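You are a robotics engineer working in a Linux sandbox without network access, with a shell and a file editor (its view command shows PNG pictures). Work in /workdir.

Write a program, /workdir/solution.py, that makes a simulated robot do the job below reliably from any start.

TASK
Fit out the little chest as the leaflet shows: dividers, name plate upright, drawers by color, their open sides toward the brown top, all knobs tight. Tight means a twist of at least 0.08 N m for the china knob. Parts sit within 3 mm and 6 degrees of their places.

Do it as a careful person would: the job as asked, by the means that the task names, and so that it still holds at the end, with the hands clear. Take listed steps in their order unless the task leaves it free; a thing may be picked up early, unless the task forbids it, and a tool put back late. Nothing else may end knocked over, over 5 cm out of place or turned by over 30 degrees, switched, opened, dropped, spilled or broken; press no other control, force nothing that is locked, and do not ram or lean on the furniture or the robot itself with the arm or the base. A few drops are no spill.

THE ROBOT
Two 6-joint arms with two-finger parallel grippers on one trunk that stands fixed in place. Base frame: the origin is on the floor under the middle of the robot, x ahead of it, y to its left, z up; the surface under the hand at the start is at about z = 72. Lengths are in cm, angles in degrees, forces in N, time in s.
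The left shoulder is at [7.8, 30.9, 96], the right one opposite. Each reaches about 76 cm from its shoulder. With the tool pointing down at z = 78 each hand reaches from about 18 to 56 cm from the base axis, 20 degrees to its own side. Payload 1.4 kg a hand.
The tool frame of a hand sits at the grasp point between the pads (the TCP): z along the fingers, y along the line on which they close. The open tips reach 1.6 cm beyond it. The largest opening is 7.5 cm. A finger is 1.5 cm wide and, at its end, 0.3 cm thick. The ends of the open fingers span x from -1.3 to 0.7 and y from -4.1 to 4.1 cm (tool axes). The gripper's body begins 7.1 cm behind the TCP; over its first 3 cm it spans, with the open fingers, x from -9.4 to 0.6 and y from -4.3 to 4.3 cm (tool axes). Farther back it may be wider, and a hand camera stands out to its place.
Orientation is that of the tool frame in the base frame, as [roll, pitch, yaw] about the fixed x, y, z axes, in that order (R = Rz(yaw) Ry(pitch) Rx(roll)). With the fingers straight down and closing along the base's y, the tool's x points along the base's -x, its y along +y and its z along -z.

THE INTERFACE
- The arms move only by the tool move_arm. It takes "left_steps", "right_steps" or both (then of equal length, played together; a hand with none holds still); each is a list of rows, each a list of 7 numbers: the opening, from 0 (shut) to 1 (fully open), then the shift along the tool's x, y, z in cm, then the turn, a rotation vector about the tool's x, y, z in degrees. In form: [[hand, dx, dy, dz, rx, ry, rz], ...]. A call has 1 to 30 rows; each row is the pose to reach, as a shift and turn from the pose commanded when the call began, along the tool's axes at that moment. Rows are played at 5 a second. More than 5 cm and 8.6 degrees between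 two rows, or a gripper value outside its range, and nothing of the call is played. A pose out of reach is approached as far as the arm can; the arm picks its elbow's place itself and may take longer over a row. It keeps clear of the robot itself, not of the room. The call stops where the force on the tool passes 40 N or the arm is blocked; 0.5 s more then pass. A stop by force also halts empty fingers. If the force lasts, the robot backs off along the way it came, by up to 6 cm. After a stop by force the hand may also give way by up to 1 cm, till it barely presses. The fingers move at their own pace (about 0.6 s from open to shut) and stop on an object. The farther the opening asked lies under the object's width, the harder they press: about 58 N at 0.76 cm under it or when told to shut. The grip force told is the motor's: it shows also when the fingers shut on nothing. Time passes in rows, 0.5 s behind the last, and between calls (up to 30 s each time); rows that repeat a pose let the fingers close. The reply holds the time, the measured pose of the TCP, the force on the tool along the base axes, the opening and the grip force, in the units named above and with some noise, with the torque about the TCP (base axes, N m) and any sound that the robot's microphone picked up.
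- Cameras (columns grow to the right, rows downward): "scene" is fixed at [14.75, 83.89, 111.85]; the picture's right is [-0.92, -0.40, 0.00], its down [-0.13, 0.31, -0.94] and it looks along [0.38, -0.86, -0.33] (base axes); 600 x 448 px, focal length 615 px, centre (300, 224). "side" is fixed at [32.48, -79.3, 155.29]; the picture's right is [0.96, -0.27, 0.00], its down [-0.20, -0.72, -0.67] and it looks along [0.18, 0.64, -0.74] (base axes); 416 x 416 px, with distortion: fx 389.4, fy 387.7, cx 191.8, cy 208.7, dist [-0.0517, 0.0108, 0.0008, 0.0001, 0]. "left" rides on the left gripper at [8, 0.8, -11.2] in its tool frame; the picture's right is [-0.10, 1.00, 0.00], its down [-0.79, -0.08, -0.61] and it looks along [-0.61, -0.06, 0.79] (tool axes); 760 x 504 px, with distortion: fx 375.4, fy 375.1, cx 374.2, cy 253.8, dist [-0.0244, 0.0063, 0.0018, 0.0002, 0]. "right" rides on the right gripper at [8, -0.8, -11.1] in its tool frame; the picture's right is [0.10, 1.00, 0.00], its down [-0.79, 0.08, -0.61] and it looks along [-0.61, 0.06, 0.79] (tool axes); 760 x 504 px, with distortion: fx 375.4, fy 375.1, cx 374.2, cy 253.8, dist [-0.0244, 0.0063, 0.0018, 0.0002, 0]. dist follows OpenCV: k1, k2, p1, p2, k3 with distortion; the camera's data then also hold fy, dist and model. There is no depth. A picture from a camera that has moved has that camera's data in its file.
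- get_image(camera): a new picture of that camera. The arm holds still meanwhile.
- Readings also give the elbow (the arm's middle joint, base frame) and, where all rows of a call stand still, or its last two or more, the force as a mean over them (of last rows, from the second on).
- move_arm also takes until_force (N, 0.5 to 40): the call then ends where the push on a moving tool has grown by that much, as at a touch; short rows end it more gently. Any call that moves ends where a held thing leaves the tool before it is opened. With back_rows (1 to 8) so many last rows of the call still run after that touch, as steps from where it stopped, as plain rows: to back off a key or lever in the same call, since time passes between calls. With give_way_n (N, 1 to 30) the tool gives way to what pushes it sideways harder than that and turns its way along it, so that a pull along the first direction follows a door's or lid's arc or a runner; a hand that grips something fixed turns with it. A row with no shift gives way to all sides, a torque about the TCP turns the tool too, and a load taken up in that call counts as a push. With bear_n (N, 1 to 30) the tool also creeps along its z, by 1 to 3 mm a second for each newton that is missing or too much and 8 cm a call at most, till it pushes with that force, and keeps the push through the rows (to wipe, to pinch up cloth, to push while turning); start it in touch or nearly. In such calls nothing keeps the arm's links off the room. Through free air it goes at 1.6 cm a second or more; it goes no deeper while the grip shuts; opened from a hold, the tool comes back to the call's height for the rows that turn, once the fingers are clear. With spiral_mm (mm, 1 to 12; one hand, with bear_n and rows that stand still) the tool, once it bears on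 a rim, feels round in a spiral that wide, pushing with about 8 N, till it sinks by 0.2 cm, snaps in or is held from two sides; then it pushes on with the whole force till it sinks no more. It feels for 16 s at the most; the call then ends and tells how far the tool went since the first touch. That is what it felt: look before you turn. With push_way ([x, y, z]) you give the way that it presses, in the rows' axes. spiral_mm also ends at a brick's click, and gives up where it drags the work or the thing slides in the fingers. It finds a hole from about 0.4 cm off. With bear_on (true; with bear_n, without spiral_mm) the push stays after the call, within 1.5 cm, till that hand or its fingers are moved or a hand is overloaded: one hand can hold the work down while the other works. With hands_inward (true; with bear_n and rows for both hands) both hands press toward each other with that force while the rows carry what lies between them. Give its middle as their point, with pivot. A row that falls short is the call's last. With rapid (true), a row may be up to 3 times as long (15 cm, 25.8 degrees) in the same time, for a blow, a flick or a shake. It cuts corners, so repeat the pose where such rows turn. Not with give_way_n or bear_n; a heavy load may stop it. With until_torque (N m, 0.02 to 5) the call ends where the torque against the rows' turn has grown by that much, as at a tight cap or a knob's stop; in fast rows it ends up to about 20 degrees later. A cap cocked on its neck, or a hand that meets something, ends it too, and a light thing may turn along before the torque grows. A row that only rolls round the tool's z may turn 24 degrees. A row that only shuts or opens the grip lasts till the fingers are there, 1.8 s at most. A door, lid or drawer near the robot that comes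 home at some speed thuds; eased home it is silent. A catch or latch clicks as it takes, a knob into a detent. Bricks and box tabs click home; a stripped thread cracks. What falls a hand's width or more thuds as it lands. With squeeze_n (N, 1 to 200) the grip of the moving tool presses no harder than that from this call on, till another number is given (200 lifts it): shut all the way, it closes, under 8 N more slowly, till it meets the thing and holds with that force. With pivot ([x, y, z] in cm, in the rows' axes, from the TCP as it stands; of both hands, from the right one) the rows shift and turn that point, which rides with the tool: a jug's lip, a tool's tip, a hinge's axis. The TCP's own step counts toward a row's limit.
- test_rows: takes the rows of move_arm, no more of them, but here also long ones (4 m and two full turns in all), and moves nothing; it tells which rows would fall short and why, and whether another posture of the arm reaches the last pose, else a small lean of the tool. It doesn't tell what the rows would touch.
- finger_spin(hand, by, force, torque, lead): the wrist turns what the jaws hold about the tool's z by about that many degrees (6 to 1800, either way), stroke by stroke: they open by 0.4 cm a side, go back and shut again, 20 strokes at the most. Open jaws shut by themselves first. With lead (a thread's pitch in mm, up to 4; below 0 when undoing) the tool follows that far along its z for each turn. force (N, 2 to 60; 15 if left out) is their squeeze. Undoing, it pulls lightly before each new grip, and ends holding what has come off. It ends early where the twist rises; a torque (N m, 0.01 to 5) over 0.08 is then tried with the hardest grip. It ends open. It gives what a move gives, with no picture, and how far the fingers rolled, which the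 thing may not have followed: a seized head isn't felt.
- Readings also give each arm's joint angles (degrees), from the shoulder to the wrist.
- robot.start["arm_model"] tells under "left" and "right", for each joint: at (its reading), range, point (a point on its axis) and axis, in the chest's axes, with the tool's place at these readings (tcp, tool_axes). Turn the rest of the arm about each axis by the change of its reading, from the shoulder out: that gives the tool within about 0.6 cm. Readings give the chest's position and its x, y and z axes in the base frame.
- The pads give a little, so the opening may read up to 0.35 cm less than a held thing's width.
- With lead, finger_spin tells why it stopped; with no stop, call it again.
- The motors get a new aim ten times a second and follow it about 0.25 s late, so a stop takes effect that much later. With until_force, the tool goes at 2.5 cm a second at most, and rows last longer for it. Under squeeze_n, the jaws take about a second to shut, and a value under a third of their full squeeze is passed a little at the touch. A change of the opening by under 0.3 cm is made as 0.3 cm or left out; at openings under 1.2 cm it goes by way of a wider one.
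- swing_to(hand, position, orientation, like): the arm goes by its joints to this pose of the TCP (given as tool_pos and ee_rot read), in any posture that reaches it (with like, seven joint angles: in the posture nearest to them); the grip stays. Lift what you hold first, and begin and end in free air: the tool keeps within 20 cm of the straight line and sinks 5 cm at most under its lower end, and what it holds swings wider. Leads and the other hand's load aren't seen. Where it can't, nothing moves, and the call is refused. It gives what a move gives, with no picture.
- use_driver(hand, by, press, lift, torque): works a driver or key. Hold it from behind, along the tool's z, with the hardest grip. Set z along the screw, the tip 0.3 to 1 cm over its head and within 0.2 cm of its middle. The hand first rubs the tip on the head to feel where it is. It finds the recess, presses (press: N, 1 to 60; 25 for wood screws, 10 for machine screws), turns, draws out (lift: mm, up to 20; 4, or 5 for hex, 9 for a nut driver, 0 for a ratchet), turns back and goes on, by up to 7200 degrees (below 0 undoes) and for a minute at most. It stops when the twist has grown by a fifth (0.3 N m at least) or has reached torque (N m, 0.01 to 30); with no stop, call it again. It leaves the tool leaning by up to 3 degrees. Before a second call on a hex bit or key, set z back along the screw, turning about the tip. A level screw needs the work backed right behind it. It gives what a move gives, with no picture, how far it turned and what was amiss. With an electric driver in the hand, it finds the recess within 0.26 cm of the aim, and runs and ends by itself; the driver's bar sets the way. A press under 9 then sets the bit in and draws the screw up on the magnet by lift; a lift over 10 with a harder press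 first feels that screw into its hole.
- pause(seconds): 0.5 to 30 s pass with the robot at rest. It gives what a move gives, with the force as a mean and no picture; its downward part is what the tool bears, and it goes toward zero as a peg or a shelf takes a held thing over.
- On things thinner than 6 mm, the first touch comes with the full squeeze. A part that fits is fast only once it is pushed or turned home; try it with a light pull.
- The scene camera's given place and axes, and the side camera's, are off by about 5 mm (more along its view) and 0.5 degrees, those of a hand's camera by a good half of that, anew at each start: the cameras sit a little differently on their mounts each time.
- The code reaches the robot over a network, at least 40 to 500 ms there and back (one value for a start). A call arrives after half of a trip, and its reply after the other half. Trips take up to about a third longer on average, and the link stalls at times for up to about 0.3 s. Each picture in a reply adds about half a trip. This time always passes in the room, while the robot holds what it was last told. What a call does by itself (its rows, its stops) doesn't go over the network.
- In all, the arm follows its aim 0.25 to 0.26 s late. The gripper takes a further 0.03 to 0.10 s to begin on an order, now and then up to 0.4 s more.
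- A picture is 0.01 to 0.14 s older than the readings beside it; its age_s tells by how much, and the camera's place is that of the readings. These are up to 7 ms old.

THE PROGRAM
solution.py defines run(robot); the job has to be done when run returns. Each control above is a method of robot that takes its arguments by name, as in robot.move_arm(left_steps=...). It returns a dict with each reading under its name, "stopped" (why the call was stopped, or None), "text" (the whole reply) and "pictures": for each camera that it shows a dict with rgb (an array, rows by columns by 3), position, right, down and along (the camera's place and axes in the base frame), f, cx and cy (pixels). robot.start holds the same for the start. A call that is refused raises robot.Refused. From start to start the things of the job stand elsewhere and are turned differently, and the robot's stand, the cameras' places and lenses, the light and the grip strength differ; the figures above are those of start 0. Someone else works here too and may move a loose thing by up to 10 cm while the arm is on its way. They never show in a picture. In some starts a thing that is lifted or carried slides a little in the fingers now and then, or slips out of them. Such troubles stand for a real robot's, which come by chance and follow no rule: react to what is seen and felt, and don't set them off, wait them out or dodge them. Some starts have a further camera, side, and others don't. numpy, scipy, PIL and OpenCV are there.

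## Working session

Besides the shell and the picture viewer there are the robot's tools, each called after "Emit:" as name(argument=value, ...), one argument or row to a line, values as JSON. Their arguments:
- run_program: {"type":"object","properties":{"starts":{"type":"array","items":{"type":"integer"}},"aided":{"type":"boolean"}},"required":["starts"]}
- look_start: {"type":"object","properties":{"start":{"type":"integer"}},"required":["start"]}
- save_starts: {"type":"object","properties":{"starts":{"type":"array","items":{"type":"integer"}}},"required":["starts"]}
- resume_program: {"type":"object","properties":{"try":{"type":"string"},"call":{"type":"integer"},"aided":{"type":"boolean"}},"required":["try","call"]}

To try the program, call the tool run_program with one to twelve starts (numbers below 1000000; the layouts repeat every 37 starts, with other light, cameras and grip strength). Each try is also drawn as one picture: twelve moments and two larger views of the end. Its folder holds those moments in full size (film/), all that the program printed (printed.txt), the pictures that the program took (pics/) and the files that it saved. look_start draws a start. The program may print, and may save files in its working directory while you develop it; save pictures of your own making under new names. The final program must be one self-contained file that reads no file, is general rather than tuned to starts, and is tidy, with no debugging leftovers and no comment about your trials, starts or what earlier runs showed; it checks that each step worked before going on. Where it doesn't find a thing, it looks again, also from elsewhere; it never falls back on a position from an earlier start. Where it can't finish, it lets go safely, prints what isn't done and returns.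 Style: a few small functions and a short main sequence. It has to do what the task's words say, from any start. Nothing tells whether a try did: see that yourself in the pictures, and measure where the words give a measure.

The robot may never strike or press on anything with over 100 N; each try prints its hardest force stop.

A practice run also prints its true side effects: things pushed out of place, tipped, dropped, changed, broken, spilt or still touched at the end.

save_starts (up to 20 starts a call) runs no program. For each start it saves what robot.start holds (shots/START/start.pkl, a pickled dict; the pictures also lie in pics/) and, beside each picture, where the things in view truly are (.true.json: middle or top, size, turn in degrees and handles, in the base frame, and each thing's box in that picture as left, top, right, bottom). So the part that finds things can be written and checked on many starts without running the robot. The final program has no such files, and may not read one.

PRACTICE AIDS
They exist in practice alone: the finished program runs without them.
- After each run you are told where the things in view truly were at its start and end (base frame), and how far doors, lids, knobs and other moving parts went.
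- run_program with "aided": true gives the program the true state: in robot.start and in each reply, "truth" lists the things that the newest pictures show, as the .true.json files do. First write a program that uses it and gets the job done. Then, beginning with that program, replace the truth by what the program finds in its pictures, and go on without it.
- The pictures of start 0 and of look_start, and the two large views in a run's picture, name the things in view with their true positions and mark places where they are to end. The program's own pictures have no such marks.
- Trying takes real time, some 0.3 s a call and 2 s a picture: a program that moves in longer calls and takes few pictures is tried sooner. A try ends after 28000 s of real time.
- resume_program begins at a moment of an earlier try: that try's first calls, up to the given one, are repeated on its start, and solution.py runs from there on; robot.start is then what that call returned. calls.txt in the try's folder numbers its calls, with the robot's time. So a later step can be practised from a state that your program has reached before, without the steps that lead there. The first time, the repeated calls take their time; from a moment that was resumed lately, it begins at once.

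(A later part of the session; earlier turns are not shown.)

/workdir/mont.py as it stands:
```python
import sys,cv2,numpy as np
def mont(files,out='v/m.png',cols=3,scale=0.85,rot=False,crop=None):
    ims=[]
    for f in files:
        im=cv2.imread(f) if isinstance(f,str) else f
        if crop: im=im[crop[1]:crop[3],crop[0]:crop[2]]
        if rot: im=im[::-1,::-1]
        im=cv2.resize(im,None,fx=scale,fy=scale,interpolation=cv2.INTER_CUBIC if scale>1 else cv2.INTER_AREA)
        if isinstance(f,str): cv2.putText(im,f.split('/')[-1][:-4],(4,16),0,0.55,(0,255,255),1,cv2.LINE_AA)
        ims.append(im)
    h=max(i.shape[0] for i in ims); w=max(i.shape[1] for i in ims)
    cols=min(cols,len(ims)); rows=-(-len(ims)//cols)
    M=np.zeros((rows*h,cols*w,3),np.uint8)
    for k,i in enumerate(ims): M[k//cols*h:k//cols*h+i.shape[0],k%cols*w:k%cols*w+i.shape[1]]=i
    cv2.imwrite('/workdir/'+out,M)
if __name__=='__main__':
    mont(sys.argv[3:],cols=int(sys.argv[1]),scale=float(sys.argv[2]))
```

Emit:
run_program(
  starts=[78,100,102,106,108,109,85,104],
)

```text
start 78: the program ran to its end; ended at 2767 s after 1315 calls; force stops 0; side effects: none; picture: runs/038_start78/film.png
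truly, at the start (base frame, cm): little chest frame middle [43.6, 17.9, 74.9], turned 94.0 degrees; long divider middle [47.7, -16.3, 75.1], turned -87.0 degrees; short divider middle [38.2, -20.4, 75.1], turned 3.0 degrees; short divider middle [38.6, -25.7, 75.1], turned 3.0 degrees; name plate middle [24.0, -22.5, 73.4], turned 97.0 degrees; red mini drawer middle [35.4, 39.0, 76.0], turned -87.0 degrees; yellow mini drawer middle [43.4, 58.4, 75.6], turned -127.0 degrees; green mini drawer middle [21.9, 47.2, 76.0], turned -106.0 degrees; pink mini drawer middle [44.4, 39.4, 76.0], turned -87.0 degrees; teal mini drawer middle [32.3, 46.7, 76.0], turned 51.0 degrees; grey mini drawer middle [29.5, 27.3, 74.4], turned 36.0 degrees; china knob middle [39.4, -4.5, 73.0], turned -157.0 degrees; china knob middle [41.4, -14.0, 74.1], turned 3.0 degrees; china knob middle [37.6, 0.3, 73.2], turned -135.0 degrees; china knob middle [32.9, -14.2, 74.1], turned -173.0 degrees; china knob middle [25.7, 6.6, 73.2], turned -147.0 degrees
truly, at the end (base frame, cm): little chest frame middle [35.2, 10.3, 74.9], turned 139.0 degrees; long divider middle [35.7, 10.9, 74.8], turned -41.0 degrees; short divider middle [37.8, 8.9, 74.8], turned 49.0 degrees; short divider middle [33.5, 12.8, 74.8], turned 49.0 degrees; name plate middle [31.1, 5.7, 77.6], turned 139.0 degrees; red mini drawer middle [38.4, 5.1, 76.0], turned 140.0 degrees; yellow mini drawer middle [34.0, 9.0, 76.0], turned 139.0 degrees; green mini drawer middle [29.6, 12.8, 76.0], turned 139.0 degrees; pink mini drawer middle [41.8, 8.8, 76.0], turned 139.0 degrees; teal mini drawer middle [37.3, 12.8, 76.0], turned 139.0 degrees; grey mini drawer middle [32.9, 16.7, 76.0], turned 140.0 degrees; china knob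 middle [37.3, 12.7, 79.4], turned 52.0 degrees; china knob middle [29.6, 12.8, 79.4], turned 174.0 degrees; china knob middle [32.9, 16.7, 79.4], turned -54.0 degrees; china knob middle [34.0, 9.0, 79.4], turned -11.0 degrees; china knob middle [38.4, 5.1, 79.4], turned 64.0 degrees
1037s knob: the arm fell short
2493s SEARCH knob
2767s The chest is fitted out.
2767s END real 4529s pics 316 open 0

start 100: the program ran to its end; ended at 2897 s after 1344 calls; force stops 0; side effects: none; picture: runs/038_start100/film.png
truly, at the start (base frame, cm): little chest frame middle [33.4, 7.1, 74.9], turned 6.0 degrees; long divider middle [47.7, -21.5, 75.1], turned -90.0 degrees; short divider middle [38.0, -25.0, 75.1], turned 0.0 degrees; short divider middle [38.0, -30.3, 75.1], turned 0.0 degrees; name plate middle [22.0, -36.2, 72.5], turned -160.0 degrees; red mini drawer middle [32.5, 35.0, 76.0], turned -92.0 degrees; yellow mini drawer middle [43.5, 42.3, 76.0], turned -152.0 degrees; green mini drawer middle [19.2, 43.1, 76.0], turned 152.0 degrees; pink mini drawer middle [37.9, 23.9, 75.1], turned 124.0 degrees; teal mini drawer middle [32.7, 43.2, 76.0], turned -71.0 degrees; grey mini drawer middle [28.6, 23.4, 75.1], turned -115.0 degrees; china knob middle [39.8, -7.3, 73.2], turned -22.0 degrees; china knob middle [41.5, -18.8, 74.1], turned 0.0 degrees; china knob middle [32.6, -5.2, 73.2], turned -15.0 degrees; china knob middle [34.5, -18.8, 74.1], turned 0.0 degrees; china knob middle [23.7, -4.0, 73.1], turned 56.0 degrees
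truly, at the end (base frame, cm): little chest frame middle [34.5, 7.0, 74.9], turned 7.0 degrees; long divider middle [34.6, 6.3, 74.8], turned -173.0 degrees; short divider middle [31.6, 5.9, 74.8], turned 97.0 degrees; short divider middle [37.4, 6.7, 74.8], turned 97.0 degrees; name plate middle [33.7, 13.1, 77.6], turned 8.0 degrees; red mini drawer middle [28.4, 8.1, 76.0], turned 7.0 degrees; yellow mini drawer middle [34.2, 8.8, 76.0], turned 8.0 degrees; green mini drawer middle [40.1, 9.6, 76.0], turned 7.0 degrees; pink mini drawer middle [29.0, 3.0, 76.0], turned 8.0 degrees; teal mini drawer middle [34.8, 3.8, 76.0], turned 8.0 degrees; grey mini drawer middle [40.7, 4.5, 76.0], turned 9.0 degrees; china knob middle [34.2, 8.8, 79.4], turned 44.0 degrees; china knob middle [34.8, 3.8, 79.4], turned 156.0 degrees; china knob middle [28.4, 8.0, 79.4], turned 123.0 degrees; china knob middle [29.0, 3.0, 79.4], turned 162.0 degrees; china knob middle [40.0, 9.5, 79.4], turned 27.0 degrees
747s green drawer: it doesn't go in
862s teal drawer: stopped in row 3 (left hand): the held thing left the too
2896s The chest is fitted out.
2896s END real 4837s pics 334 open 0

start 102: the program ran to its end; ended at 3027 s after 1300 calls; force stops 0; side effects: none; picture: runs/038_start102/film.png
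truly, at the start (base frame, cm): little chest frame middle [47.6, 4.3, 74.9], turned -80.0 degrees; long divider middle [57.7, -26.5, 75.1], turned -90.0 degrees; short divider middle [48.0, -30.0, 75.1], turned 0.0 degrees; short divider middle [48.0, -35.3, 75.1], turned 0.0 degrees; name plate middle [41.0, -46.9, 72.5], turned -6.0 degrees; red mini drawer middle [46.5, 28.5, 76.0], turned -90.0 degrees; yellow mini drawer middle [54.3, 41.0, 76.0], turned 156.0 degrees; green mini drawer middle [31.1, 44.4, 75.7], turned 102.0 degrees; pink mini drawer middle [49.8, 18.6, 74.4], turned 4.0 degrees; teal mini drawer middle [46.5, 38.5, 76.0], turned 90.0 degrees; grey mini drawer middle [30.8, 32.1, 75.7], turned -160.0 degrees; china knob middle [51.5, -18.3, 74.1], turned 0.0 degrees; china knob middle [51.5, -23.8, 74.1], turned 0.0 degrees; china knob middle [51.1, -14.0, 73.2], turned 34.0 degrees; china knob middle [42.6, -24.2, 74.1], turned -37.0 degrees; china knob middle [39.8, -19.5, 74.1], turned 83.0 degrees
truly, at the end (base frame, cm): little chest frame middle [36.9, -0.2, 74.9], turned -52.0 degrees; long divider middle [36.3, -0.7, 74.8], turned 128.0 degrees; short divider middle [34.4, 1.6, 74.8], turned 38.0 degrees; short divider middle [38.1, -3.0, 74.8], turned 38.0 degrees; name plate middle [41.6, 3.6, 77.6], turned -51.0 degrees; red mini drawer middle [34.6, 5.5, 76.0], turned -52.0 degrees; yellow mini drawer middle [38.3, 0.9, 76.0], turned -51.0 degrees; green mini drawer middle [41.9, -3.7, 76.0], turned -52.0 degrees; pink mini drawer middle [30.6, 2.4, 76.0], turned -50.0 degrees; teal mini drawer middle [34.3, -2.3, 76.0], turned -52.0 degrees; grey mini drawer middle [37.9, -6.9, 76.0], turned -50.0 degrees; china knob middle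 [30.6, 2.4, 79.4], turned 163.0 degrees; china knob middle [41.9, -3.7, 79.4], turned 143.0 degrees; china knob middle [34.6, 5.4, 79.4], turned 114.0 degrees; china knob middle [34.3, -2.3, 79.4], turned 117.0 degrees; china knob middle [38.2, 0.9, 79.4], turned -124.0 degrees
361s SEARCH short divider
937s pink drawer: stopped in row 3 (left hand): the held thing left the too
1088s pink drawer: no hand can take it there
3027s The chest is fitted out.
3027s END real 4803s pics 316 open 0

start 106: the program ran to its end; ended at 2979 s after 1308 calls; force stops 0; side effects: none; picture: runs/038_start106/film.png
truly, at the start (base frame, cm): little chest frame middle [45.9, 3.1, 74.9], turned 172.0 degrees; long divider middle [57.7, -26.5, 75.1], turned -90.0 degrees; short divider middle [48.0, -30.0, 75.1], turned 0.0 degrees; short divider middle [48.0, -35.3, 75.1], turned 0.0 degrees; name plate middle [33.0, -38.5, 73.2], turned -120.0 degrees; red mini drawer middle [49.8, 28.3, 76.0], turned -147.0 degrees; yellow mini drawer middle [57.3, 38.6, 76.0], turned 89.0 degrees; green mini drawer middle [29.6, 38.8, 74.4], turned 70.0 degrees; pink mini drawer middle [60.6, 20.2, 75.6], turned 51.0 degrees; teal mini drawer middle [48.3, 38.8, 76.0], turned 89.0 degrees; grey mini drawer middle [36.9, 21.3, 75.7], turned 63.0 degrees; china knob middle [51.5, -18.3, 74.1], turned 0.0 degrees; china knob middle [51.5, -23.8, 74.1], turned 0.0 degrees; china knob middle [47.1, -14.3, 73.0], turned 129.0 degrees; china knob middle [44.5, -23.8, 74.1], turned 0.0 degrees; china knob middle [30.8, -21.1, 73.2], turned 44.0 degrees
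truly, at the end (base frame, cm): little chest frame middle [38.0, -1.2, 74.9], turned 172.0 degrees; long divider middle [38.1, -0.5, 74.8], turned 172.0 degrees; short divider middle [41.0, -0.8, 74.8], turned 82.0 degrees; short divider middle [35.2, 0.0, 74.8], turned 82.0 degrees; name plate middle [37.2, -7.2, 77.6], turned 172.0 degrees; red mini drawer middle [43.6, -3.7, 76.0], turned 173.0 degrees; yellow mini drawer middle [37.8, -2.9, 76.0], turned 172.0 degrees; green mini drawer middle [31.9, -2.2, 76.0], turned 173.0 degrees; pink mini drawer middle [44.3, 1.3, 76.0], turned 174.0 degrees; teal mini drawer middle [38.5, 2.1, 76.0], turned 174.0 degrees; grey mini drawer middle [32.6, 2.8, 76.0], turned 174.0 degrees; china knob middle [32.0, -2.1, 79.4], turned 153.0 degrees; china knob middle [32.6, 2.8, 79.4], turned 162.0 degrees; china knob middle [43.6, -3.7, 79.4], turned -111.0 degrees; china knob middle [44.3, 1.3, 79.4], turned 151.0 degrees; china knob middle [37.8, -2.9, 79.4], turned -123.0 degrees
492s name plate: it isn't where it was
2979s The chest is fitted out.
2979s END real 4787s pics 319 open 0

start 108: the program ran to its end; ended at 2744 s after 1278 calls; force stops 0; side effects: none; picture: runs/038_start108/film.png
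truly, at the start (base frame, cm): little chest frame middle [44.8, 6.8, 74.9], turned 79.0 degrees; long divider middle [57.7, -21.5, 75.1], turned -90.0 degrees; short divider middle [48.0, -25.0, 75.1], turned 0.0 degrees; short divider middle [48.0, -30.3, 75.1], turned 0.0 degrees; name plate middle [33.4, -38.5, 72.5], turned 59.0 degrees; red mini drawer middle [48.0, 33.3, 76.0], turned -89.0 degrees; yellow mini drawer middle [56.7, 43.5, 76.0], turned 91.0 degrees; green mini drawer middle [39.5, 39.9, 76.0], turned -1.0 degrees; pink mini drawer middle [54.2, 23.4, 75.1], turned -89.0 degrees; teal mini drawer middle [47.7, 43.3, 76.0], turned 91.0 degrees; grey mini drawer middle [37.1, 24.0, 75.5], turned 32.0 degrees; china knob middle [48.9, -8.3, 73.2], turned -154.0 degrees; china knob middle [51.5, -18.8, 74.1], turned 0.0 degrees; china knob middle [44.3, -9.1, 73.2], turned 65.0 degrees; china knob middle [44.5, -18.8, 74.1], turned 0.0 degrees; china knob middle [39.0, -6.8, 73.2], turned -38.0 degrees
truly, at the end (base frame, cm): little chest frame middle [37.5, 4.4, 74.9], turned 78.0 degrees; long divider middle [38.2, 4.3, 74.8], turned -102.0 degrees; short divider middle [37.6, 1.3, 74.8], turned -12.0 degrees; short divider middle [38.8, 7.1, 74.8], turned -12.0 degrees; name plate middle [31.6, 5.7, 77.6], turned 78.0 degrees; red mini drawer middle [34.5, -1.0, 76.0], turned 78.0 degrees; yellow mini drawer middle [35.8, 4.8, 76.0], turned 78.0 degrees; green mini drawer middle [37.0, 10.5, 76.0], turned 78.0 degrees; pink mini drawer middle [39.5, -2.1, 76.0], turned 79.0 degrees; teal mini drawer middle [40.7, 3.7, 76.0], turned 79.0 degrees; grey mini drawer middle [41.9, 9.4, 76.0], turned 79.0 degrees; china knob middle [35.8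, 4.7, 79.4], turned 4.0 degrees; china knob middle [39.5, -2.1, 79.4], turned 150.0 degrees; china knob middle [34.6, -1.0, 79.4], turned -78.0 degrees; china knob middle [37.0, 10.5, 79.4], turned 161.0 degrees; china knob middle [41.9, 9.4, 79.4], turned -28.0 degrees
478s short divider: it doesn't enter the grooves
2281s SEARCH knob
2744s The chest is fitted out.
2744s END real 4470s pics 313 open 0

start 109: the program ran to its end; ended at 2943 s after 1327 calls; force stops 0; side effects: none; picture: runs/038_start109/film.png
truly, at the start (base frame, cm): little chest frame middle [55.2, 7.9, 74.9], turned 142.0 degrees; long divider middle [62.8, -23.4, 75.1], turned -92.0 degrees; short divider middle [53.0, -26.6, 75.1], turned -2.0 degrees; short divider middle [52.8, -31.9, 75.1], turned -2.0 degrees; name plate middle [41.8, -35.1, 73.1], turned 73.0 degrees; red mini drawer middle [52.6, 33.5, 76.0], turned -86.0 degrees; yellow mini drawer middle [59.7, 55.6, 74.4], turned -146.0 degrees; green mini drawer middle [44.9, 41.5, 76.0], turned -78.0 degrees; pink mini drawer middle [61.9, 37.2, 76.0], turned -20.0 degrees; teal mini drawer middle [52.0, 43.5, 76.0], turned 94.0 degrees; grey mini drawer middle [35.1, 38.6, 75.5], turned 114.0 degrees; china knob middle [55.2, -13.8, 74.1], turned 132.0 degrees; china knob middle [56.7, -23.0, 74.1], turned 52.0 degrees; china knob middle [48.4, -8.2, 73.2], turned 150.0 degrees; china knob middle [49.7, -20.3, 74.1], turned -2.0 degrees; china knob middle [36.4, -0.3, 73.2], turned 80.0 degrees
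truly, at the end (base frame, cm): little chest frame middle [41.5, 10.8, 74.9], turned 173.0 degrees; long divider middle [41.6, 11.5, 74.8], turned 173.0 degrees; short divider middle [44.6, 11.2, 74.8], turned 83.0 degrees; short divider middle [38.6, 11.9, 74.8], turned 83.0 degrees; name plate middle [40.7, 4.7, 77.6], turned 173.0 degrees; red mini drawer middle [47.1, 8.3, 76.0], turned 173.0 degrees; yellow mini drawer middle [41.3, 9.0, 76.0], turned 173.0 degrees; green mini drawer middle [35.4, 9.8, 76.0], turned 173.0 degrees; pink mini drawer middle [47.8, 13.3, 76.0], turned 174.0 degrees; teal mini drawer middle [41.9, 14.1, 76.0], turned 174.0 degrees; grey mini drawer middle [36.0, 14.8, 76.0], turned 174.0 degrees; china knob middle [47.8, 13.3, 79.4], turned 56.0 degrees; china knob middle [36.0, 14.8, 79.4], turned -107.0 degrees; china knob middle [35.5, 9.8, 79.4], turned -47.0 degrees; china knob middle [41.9, 14.0, 79.4], turned -76.0 degrees; china knob middle [47.1, 8.3, 79.4], turned -104.0 degrees
2326s knob: it doesn't go in
2942s The chest is fitted out.
2942s END real 4737s pics 326 open 0

start 85: the program ran to its end; ended at 2769 s after 1256 calls; force stops 0; side effects: none; picture: runs/038_start85/film.png
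truly, at the start (base frame, cm): little chest frame middle [30.9, 8.5, 74.9], turned -21.0 degrees; long divider middle [47.7, -21.5, 75.1], turned -90.0 degrees; short divider middle [38.0, -25.0, 75.1], turned 0.0 degrees; short divider middle [38.0, -30.3, 75.1], turned 0.0 degrees; name plate middle [22.9, -28.8, 73.4], turned 83.0 degrees; red mini drawer middle [37.0, 34.6, 76.0], turned -99.0 degrees; yellow mini drawer middle [49.8, 44.9, 76.0], turned 59.0 degrees; green mini drawer middle [24.4, 44.2, 76.0], turned 170.0 degrees; pink mini drawer middle [46.6, 27.9, 76.0], turned -102.0 degrees; teal mini drawer middle [37.6, 42.6, 76.0], turned -68.0 degrees; grey mini drawer middle [20.7, 29.8, 75.6], turned 139.0 degrees; china knob middle [41.3, -7.0, 73.2], turned 177.0 degrees; china knob middle [41.5, -18.8, 74.1], turned 0.0 degrees; china knob middle [31.1, -7.4, 73.2], turned 1.0 degrees; china knob middle [34.5, -18.8, 74.1], turned 0.0 degrees; china knob middle [24.9, -7.5, 73.2], turned -155.0 degrees
truly, at the end (base frame, cm): little chest frame middle [35.3, 6.8, 74.9], turned -5.0 degrees; long divider middle [35.2, 6.1, 74.8], turned 175.0 degrees; short divider middle [32.2, 6.3, 74.8], turned 85.0 degrees; short divider middle [38.1, 5.8, 74.8], turned 85.0 degrees; name plate middle [35.7, 12.9, 77.6], turned -5.0 degrees; red mini drawer middle [29.6, 9.0, 76.0], turned -4.0 degrees; yellow mini drawer middle [35.4, 8.6, 76.0], turned -4.0 degrees; green mini drawer middle [41.3, 8.1, 76.0], turned -4.0 degrees; pink mini drawer middle [29.1, 4.0, 76.0], turned -4.0 degrees; teal mini drawer middle [35.0, 3.5, 76.0], turned -3.0 degrees; grey mini drawer middle [40.9, 3.1, 76.0], turned -3.0 degrees; china knob middle [35.4,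 8.5, 79.4], turned -133.0 degrees; china knob middle [35.0, 3.6, 79.4], turned 158.0 degrees; china knob middle [29.6, 9.0, 79.4], turned 128.0 degrees; china knob middle [29.1, 4.0, 79.4], turned 165.0 degrees; china knob middle [41.2, 8.1, 79.4], turned 0.0 degrees
158s Moving the chest: it has been moved
2768s The chest is fitted out.
2768s END real 4541s pics 313 open 0

start 104: the program ran to its end; ended at 1102 s after 708 calls; force stops 0; side effects: none; picture: runs/038_start104/film.png
truly, at the start (base frame, cm): little chest frame middle [45.1, 6.3, 74.9], turned -12.0 degrees; long divider middle [52.7, -21.5, 75.1], turned -90.0 degrees; short divider middle [43.0, -25.0, 75.1], turned 0.0 degrees; short divider middle [43.0, -30.3, 75.1], turned 0.0 degrees; name plate middle [25.1, -31.3, 73.0], turned 177.0 degrees; red mini drawer middle [41.6, 34.8, 76.0], turned 94.0 degrees; yellow mini drawer middle [51.5, 47.5, 76.0], turned 178.0 degrees; green mini drawer middle [28.7, 46.8, 76.0], turned -103.0 degrees; pink mini drawer middle [46.6, 25.8, 75.6], turned 101.0 degrees; teal mini drawer middle [42.4, 42.3, 76.0], turned -19.0 degrees; grey mini drawer middle [30.4, 25.4, 75.5], turned 154.0 degrees; china knob middle [46.5, -13.3, 74.1], turned 0.0 degrees; china knob middle [46.5, -18.8, 74.1], turned 0.0 degrees; china knob middle [38.5, -11.8, 74.1], turned -27.0 degrees; china knob middle [37.5, -21.5, 74.1], turned 164.0 degrees; china knob middle [30.7, -17.2, 74.1], turned 125.0 degrees
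truly, at the end (base frame, cm): little chest frame middle [35.4, 2.1, 74.9], turned -13.0 degrees; long divider middle [35.3, 1.5, 74.8], turned 167.0 degrees; short divider middle [32.4, 2.1, 74.8], turned 77.0 degrees; short divider middle [38.2, 0.8, 74.8], turned 77.0 degrees; name plate middle [36.8, 8.1, 77.6], turned -12.0 degrees; red mini drawer middle [30.1, 5.2, 76.0], turned -12.0 degrees; yellow mini drawer middle [35.8, 3.9, 76.0], turned -13.0 degrees; green mini drawer middle [41.6, 2.6, 76.0], turned -13.0 degrees; pink mini drawer middle [29.0, 0.3, 76.0], turned -13.0 degrees; teal mini drawer middle [34.8, -1.1, 76.0], turned -13.0 degrees; grey mini drawer middle [30.4, 25.4, 75.5], turned 154.0 degrees; china knob middle [46.5, -13.3, 74.1], turned 0.0 degrees; china knob middle [46.5, -18.8, 74.1], turned 0.0 degrees; china knob middle [38.5, -11.8, 74.1], turned -27.0 degrees; china knob middle [37.5, -21.5, 74.1], turned 164.0 degrees; china knob middle [30.7, -17.2, 74.1], turned 125.0 degrees
767s grey drawer: it can't be made out
834s grey drawer: it can't be made out
897s grey drawer: it can't be made out
960s grey drawer: it can't be made out
1022s grey drawer: it can't be made out
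1088s grey drawer: it can't be made out
1097s Stopped: a step can't be finished
1102s Not done: grey drawer, knob, knob, knob, knob, knob, knob
1102s END real 1482s pics 196 open 7
```

```bash
cd /workdir && grep -n "CP 10" -A40 runs/038_start104/log.txt | head -90
```

```text
144:424/715s CP 10 grey drawer
145-432/725s  close q0.90 vote 0.2 pics [130, 131]
146-440/736s  close q0.86 vote -0.3 pics [132, 133]
147-448/746s  close q0.84 vote 0.1 pics [134, 135]
148-456/757s  close q0.88 vote -0.1 pics [136, 137]
149-464/767s  close q0.89 vote 0.1 pics [138, 139]
150-464/767s !! grey drawer: it can't be made out
151-471/779s CP 11 grey drawer
152-479/789s  close q0.89 vote -0.2 pics [141, 142]
153-487/799s  close q0.88 vote 0.0 pics [143, 144]
154-495/810s  close q0.88 vote 0.2 pics [145, 146]
155-503/822s  close q0.92 vote -0.2 pics [147, 148]
156-511/834s  close q0.90 vote -0.1 pics [149, 150]
157-511/834s !! grey drawer: it can't be made out
158-518/843s CP 12 grey drawer
159-526/854s  close q0.88 vote 0.6 pics [152, 153]
160-534/864s  close q0.91 vote -0.2 pics [154, 155]
161-542/875s  close q0.87 vote -0.3 pics [156, 157]
162-550/887s  close q0.93 vote -0.5 pics [158, 159]
163-558/897s  close q0.89 vote 0.0 pics [160, 161]
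164-558/897s !! grey drawer: it can't be made out
165-565/906s CP 13 grey drawer
166-573/916s  close q0.87 vote 0.0 pics [163, 164]
167-581/928s  close q0.91 vote 0.1 pics [165, 166]
168-589/938s  close q0.85 vote 0.3 pics [167, 168]
169-597/949s  close q0.86 vote -0.2 pics [169, 170]
170-605/960s  close q0.89 vote 0.0 pics [171, 172]
171-605/960s !! grey drawer: it can't be made out
172-612/969s CP 14 grey drawer
173-620/979s  close q0.90 vote 0.2 pics [174, 175]
174-628/989s  close q0.89 vote 0.2 pics [176, 177]
175-636/1000s  close q0.90 vote -0.1 pics [178, 179]
176-644/1012s  close q0.88 vote -0.2 pics [180, 181]
177-652/1022s  close q0.90 vote -0.4 pics [182, 183]
178-652/1022s !! grey drawer: it can't be made out
179-659/1033s CP 15 grey drawer
180-667/1042s  close q0.89 vote -0.2 pics [185, 186]
181-675/1053s  close q0.91 vote -0.1 pics [187, 188]
182-683/1065s  close q0.84 vote 0.1 pics [189, 190]
183-691/1076s  close q0.89 vote -0.4 pics [191, 192]
184-699/1088s  close q0.85 vote 0.1 pics [193, 194]
```

View /workdir/runs/038_start104/film.png

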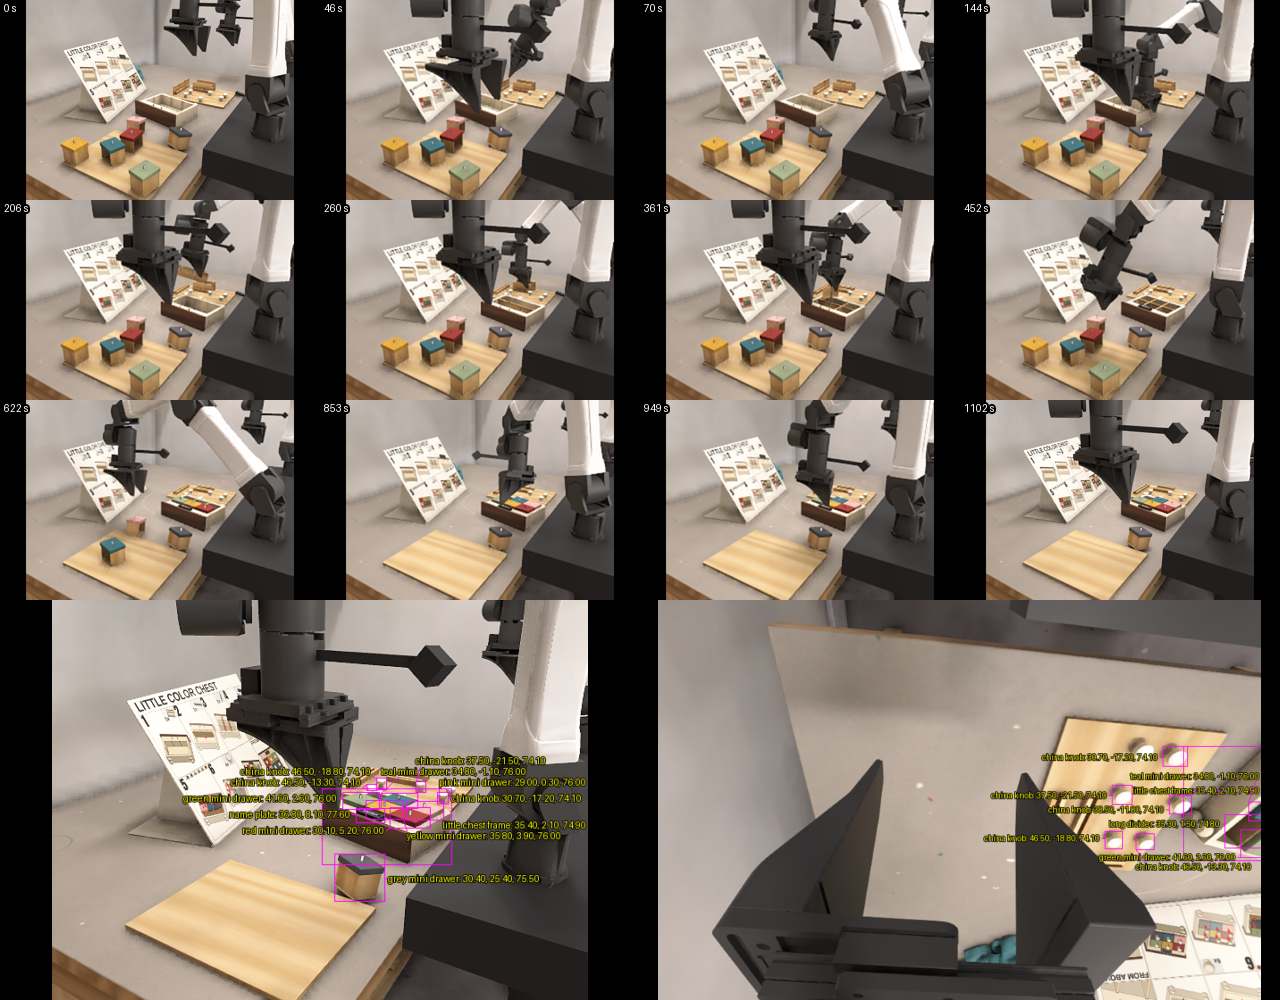

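```bash
cd /workdir && cat show.py && cat dl.py && python show.py 038_start104 "[130,131,132,133,134,135]" 3 0.7
```

```text
from dl import *
from mont import mont
import sys,lib
def show(run,idx,cols=3,scale=.8,box=None,dots=True):
    d=load(run); ims=[]
    for i in idx or range(len(d['log'])):
        e=d['log'][i]; v=view_of(d,e); s=max(scale,1); im=cv2.resize(v.raw[:,:,::-1],None,fx=s,fy=s,interpolation=cv2.INTER_CUBIC)
        for k,(n,pose) in enumerate(e['fits'] if dots else []):
            P,_=getattr(lib,n).edges(place(invert(pose),v.eye)); P=carry(pose,P); P=P[v.shows(P)]
            for q in (v.project(P)+.5)*s-.5: cv2.circle(im,tuple(q.round().astype(int)),int(s>1.4),[(0,255,0),(255,0,0),(0,0,255)][k%3],-1)
        im=np.ascontiguousarray(im[::-1,::-1])
        if box: im=im[int(box[1]*s):int(box[3]*s),int(box[0]*s):int(box[2]*s)].copy()
        cv2.putText(im,f"{i} c{e['call']}",(4,20),0,.7,(0,255,255),2); ims.append(im)
    mont(ims,cols=cols,scale=min(scale,1))
if __name__=='__main__':
    a=sys.argv; show(a[1],eval(a[2]) if len(a)>2 else None,*(eval(x) for x in a[3:]))
from lib import *
import pickle
np.set_printoptions(precision=2,suppress=True,linewidth=200)
def load(run):
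    d=pickle.load(open(f'/workdir/runs/{run}/data.pkl','rb'))
    return d
def view_of(d,e,errors=None,mask=True):
    er,mount,rm=d['arms'][e['h']]
    if errors is not None: er=errors
    pic=dict(e['pic']); pic['rgb']=cv2.imdecode(pic['rgb'],1)
    tool=true_pose(e['joints'],1 if e['h']=='left' else -1,er)
    v=View(pic,tool@mount); v.tool=tool; v.raw=cv2.undistort(pic['rgb'],np.array([[v.focal[0],0,v.centre[0]],[0,v.focal[1],v.centre[1]],[0,0,1]]),np.array(pic['dist'],float))
    if mask: v.mask_gripper(tool,e['gap'])
    return v
def crop(v,pt,r=60,s=5,shapes=(),gamma=1):
    c=v.project(np.array(pt,float)).round().astype(int)
    src=getattr(v,'raw',None)
    if src is None: src=v.rgb.clip(0,255).astype(np.uint8)
    im=cv2.copyMakeBorder(src[:,:,::-1],300,300,300,300,0)
    c=np.clip(c,[-200,-200],[960,700])
    im=im[c[1]+300-r:c[1]+300+r,c[0]+300-r:c[0]+300+r]
    im=cv2.resize(im,None,fx=s,fy=s,interpolation=cv2.INTER_CUBIC)
    if gamma!=1: im=(255*(im/255.)**gamma).astype(np.uint8)
    for k,(sh,pose) in enumerate(shapes):
        P,_=sh.edges(carry(invert(pose),v.eye[None])[0])
        for p in (v.project(carry(pose,P))-c+r+.5)*s-.5: cv2.circle(im,tuple((p*4).round().astype(int)),4,[(0,255,0),(255,0,0),(0,0,255)][k%3],-1,cv2.LINE_AA,2)
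    return np.ascontiguousarray(im[::-1,::-1])
STARTS=[37,38,41,43,49,51,57,63,65,66,69,72]
def dataset(s,run='029'):
    d=load(f'{run}_start{s}')
    V=[view_of(d,e) for e in d['log'] if e['masked']]
    H=[e['h'] for e in d['log'] if e['masked']]
    for h in ('left','right'):
        own=[v for v,k in zip(V,H) if k==h]; w=table_color(own)
        for v in own: v.white=w
    return d,V
```

View /workdir/v/m.png

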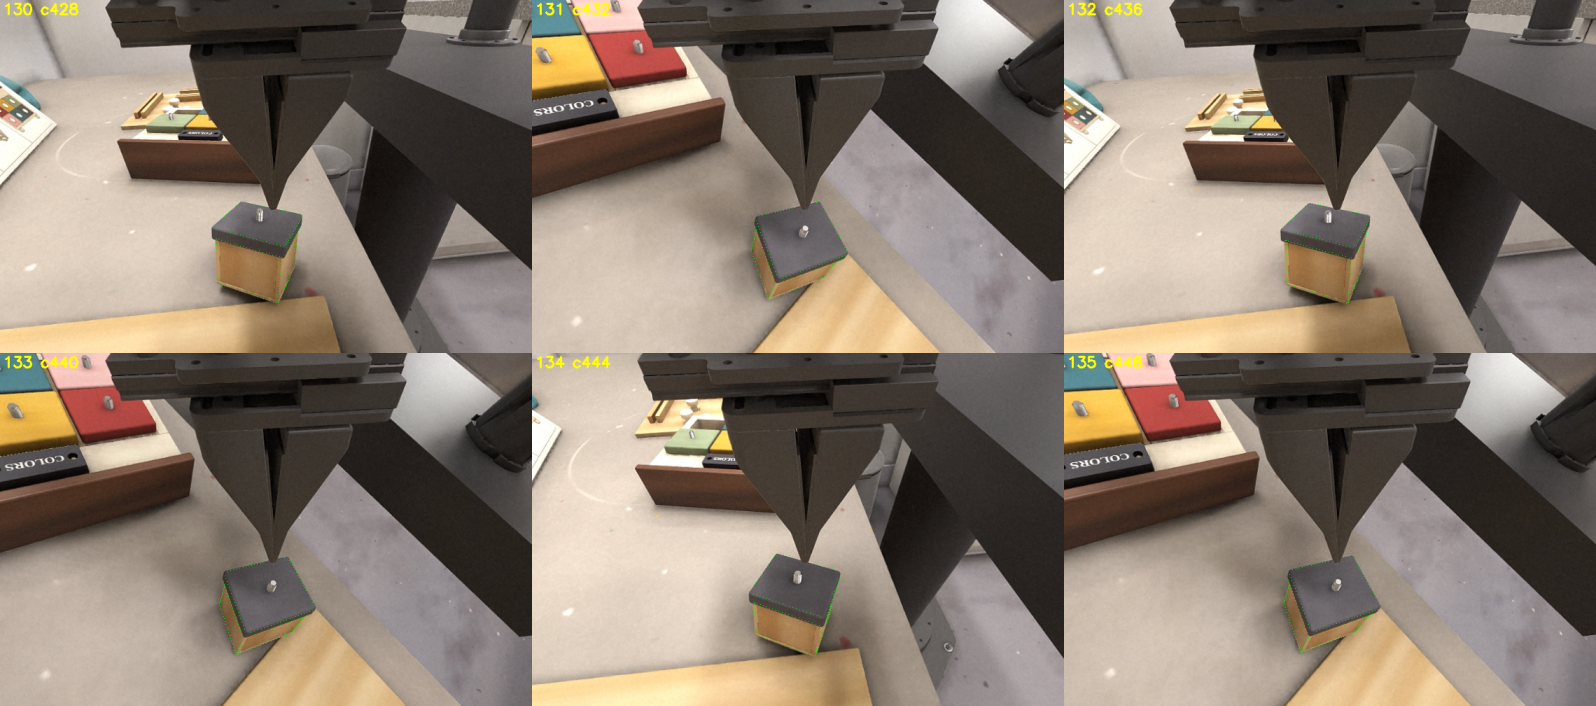

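```bash
cd /workdir && cat src/40_shapes* | sed -n 60,134p && ls runs | tail -60 && ls runs/*/data.pkl | wc -l && grep -h "close q" runs/038*/log.txt | grep -v "vote inf" | awk '{print $5}' | sort -n | tr '\n' ' '
```

```text
    """A drawer, or its front alone. It stands on its origin's level with its front up, y points to its open side."""
    lines = [line for z in (4.29, 5.17) for side in (-1, 1) for line in (
        [(-2.6, 2.42 * side, z), (2.6, 2.42 * side, z)], [(2.82 * side, -2.2, z), (2.82 * side, 2.2, z)])]
    if whole:
        lines += [rectangle(-2.56, 2.56, -2.2, 2.2, 0)]
        lines += [[(x, y, 0), (x, y, 4.25)] for x in (-2.56, 2.56) for y in (-2.2, 2.2)]
    boxes = [[(-2.82, -2.42, 4.29), (2.82, 2.42, 5.17)], [(-2.56, -2.2, 0), (2.56, 2.2, 4.3)],
             [(-0.3, -0.3, 5), (0.3, 0.3, 6.2)]]
    return Shape(lines, boxes)


class KnobShape(Shape):
    """A knob stands on its origin. It is a turned body, so its outline depends on the eye."""
    RADII = np.array([0, 0.3, 0.8, 0.62, 0.62, 1.0, 1.15, 1.13, 0.8, 0])
    HEIGHTS = np.array([0, 0, 0, 0.5, 0.95, 1.15, 1.45, 1.93, 2.3, 2.4])

    def __init__(self):
        super().__init__([[(0, 0, 0), (0, 0, 2.8)]], [[(-1, -1, 1), (1, 1, 2.4)], [(-0.7, -0.7, 0), (0.7, 0.7, 1)]])
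        way = np.arange(32) * np.pi / 16
        outward = np.c_[np.cos(way), np.sin(way), 0 * way]
        self.rings = self.RADII[:, None, None] * outward + self.HEIGHTS[:, None, None] * [0, 0, 1]
        self.points = self.rings[:, ::4].reshape(-1, 3)
        self.around = np.cross([0, 0, np.pi / 16], self.rings)
        self.upward = np.diff(self.rings, axis=0) / 2

    def edges(self, eye):
        facing = (np.cross(self.around[2], self.upward) * (eye - self.rings[1:])).sum(2) > 0
        on_ring = facing[:-1] != facing[1:]
        on_ring[:2] |= facing[0]
        on_ring[6] |= unit(eye)[2] > 0.65
        on_ring[2:4] = False
        on_band = (facing != np.roll(facing, 1, axis=1)) & (self.RADII[1:] * self.RADII[:-1] > 0)[:, None]
        starts, pieces = self.rings[:-1][on_band], self.upward[on_band]
        points = np.vstack([self.rings[1:-1][on_ring], starts + 0.5 * pieces, starts + 1.5 * pieces])
        tangents = np.vstack([self.around[1:-1][on_ring], pieces, pieces])
        rises = (self.HEIGHTS[:, None] - points[:, 2]) / (eye[2] - points[:, 2] + 1e-9)
        crossings = points[:, :2] + rises[..., None] * (eye - points)[:, :2]
        hidden = ((rises > 1e-6) & (norm(crossings) < self.RADII[:, None] - 0.02)).any(0)
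        return points[~hidden], tangents[~hidden]


def rail_shape(divider):
    """The rails on a board between which a divider stands at first."""
    half = divider.bounds[1, 0] - 1
    return Shape([rectangle(-half, half, -1.15, 1.15, 1.35)], [[(-half, -1.15, 0), (half, 1.15, 1.35)]])


def hidden_by(cover, shape):
    """The shape, with the cover standing round it."""
    both = copy.copy(shape)
    both.boxes = np.unique(np.vstack([shape.boxes, cover.boxes]), axis=0)
    return both


def filled(chest, seats):
    """The chest's shape with the parts in it, which are pairs of a seat and a shape. Knobs only hide edges."""
    whole = copy.copy(chest)
    for seat, shape in seats:
        whole.boxes = np.vstack([whole.boxes, np.sort(carry(seat, shape.boxes), axis=1)])
        if shape is not KNOB:
            shown = FRONT if shape is DRAWER else shape
            whole.points = np.vstack([whole.points, carry(seat, shown.points[::2])])
            whole.tangents = np.vstack([whole.tangents, shown.tangents[::2] @ seat[:3, :3].T])
    return whole


CHEST = chest_shape()
LONG_DIVIDER = divider_shape(8.85, (-2.95, 2.95), True)
SHORT_DIVIDER = divider_shape(5.1, (0,), False)
PLATE = plate_shape()
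DRAWER = drawer_shape(True)
FRONT = drawer_shape(False)
KNOB = KnobShape()


011_start26
012_start26
013_start26
014_start26
015_start26
016_start26
017_start26
018_start26
019_start26
020_start26
021_start26
022_start26
023_start26
024_start26
025_start26
026_start26
027_start26
028_start26
029_start37
029_start38
029_start41
029_start43
029_start49
029_start51
029_start57
029_start63
029_start65
029_start66
029_start69
029_start72
030_start5
031_start10
031_start11
031_start13
031_start2
031_start26
031_start33
031_start5
031_start7
032_start0
032_start1
032_start12
032_start14
032_start20
032_start33
032_start5
032_start6
033_start14
034_start14
035_start14
036_start14
037_start14
038_start100
038_start102
038_start104
038_start106
038_start108
038_start109
038_start78
038_start85
68
-4.8 -4.4 -4.4 -4.3 -4.2 -3.9 -3.6 -3.5 -2.9 -2.9 -2.8 -2.7 -2.6 -2.5 -2.5 -2.3 -2.2 -2.0 -2.0 -2.0 -2.0 -2.0 -2.0 -2.0 -2.0 -2.0 -2.0 -2.0 -2.0 -2.0 -2.0 -2.0 -2.0 -2.0 -2.0 -2.0 -2.0 -2.0 -1.3 -1.3 -1.1 -1.1 -1.1 -1.0 -0.9 -0.6 -0.5 -0.5 -0.4 -0.4 -0.3 -0.3 -0.2 -0.2 -0.2 -0.2 -0.2 -0.2 -0.1 -0.1 -0.1 -0.1 0.0 0.0 0.0 0.0 0.1 0.1 0.1 0.1 0.1 0.2 0.2 0.2 0.2 0.3 0.6 0.8 1.7 2.0 2.0 2.0 2.0 2.0 2.0 2.0 2.0 2.0 2.0 2.0 2.0 2.0 2.0 2.0 2.0 2.0 2.0 2.0 2.2 2.7 3.3 3.6 3.6 3.9 4.0 4.0 4.0 4.0 4.0 4.0 4.0 4.0 4.0 4.0 4.2 4.3 4.5 
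```

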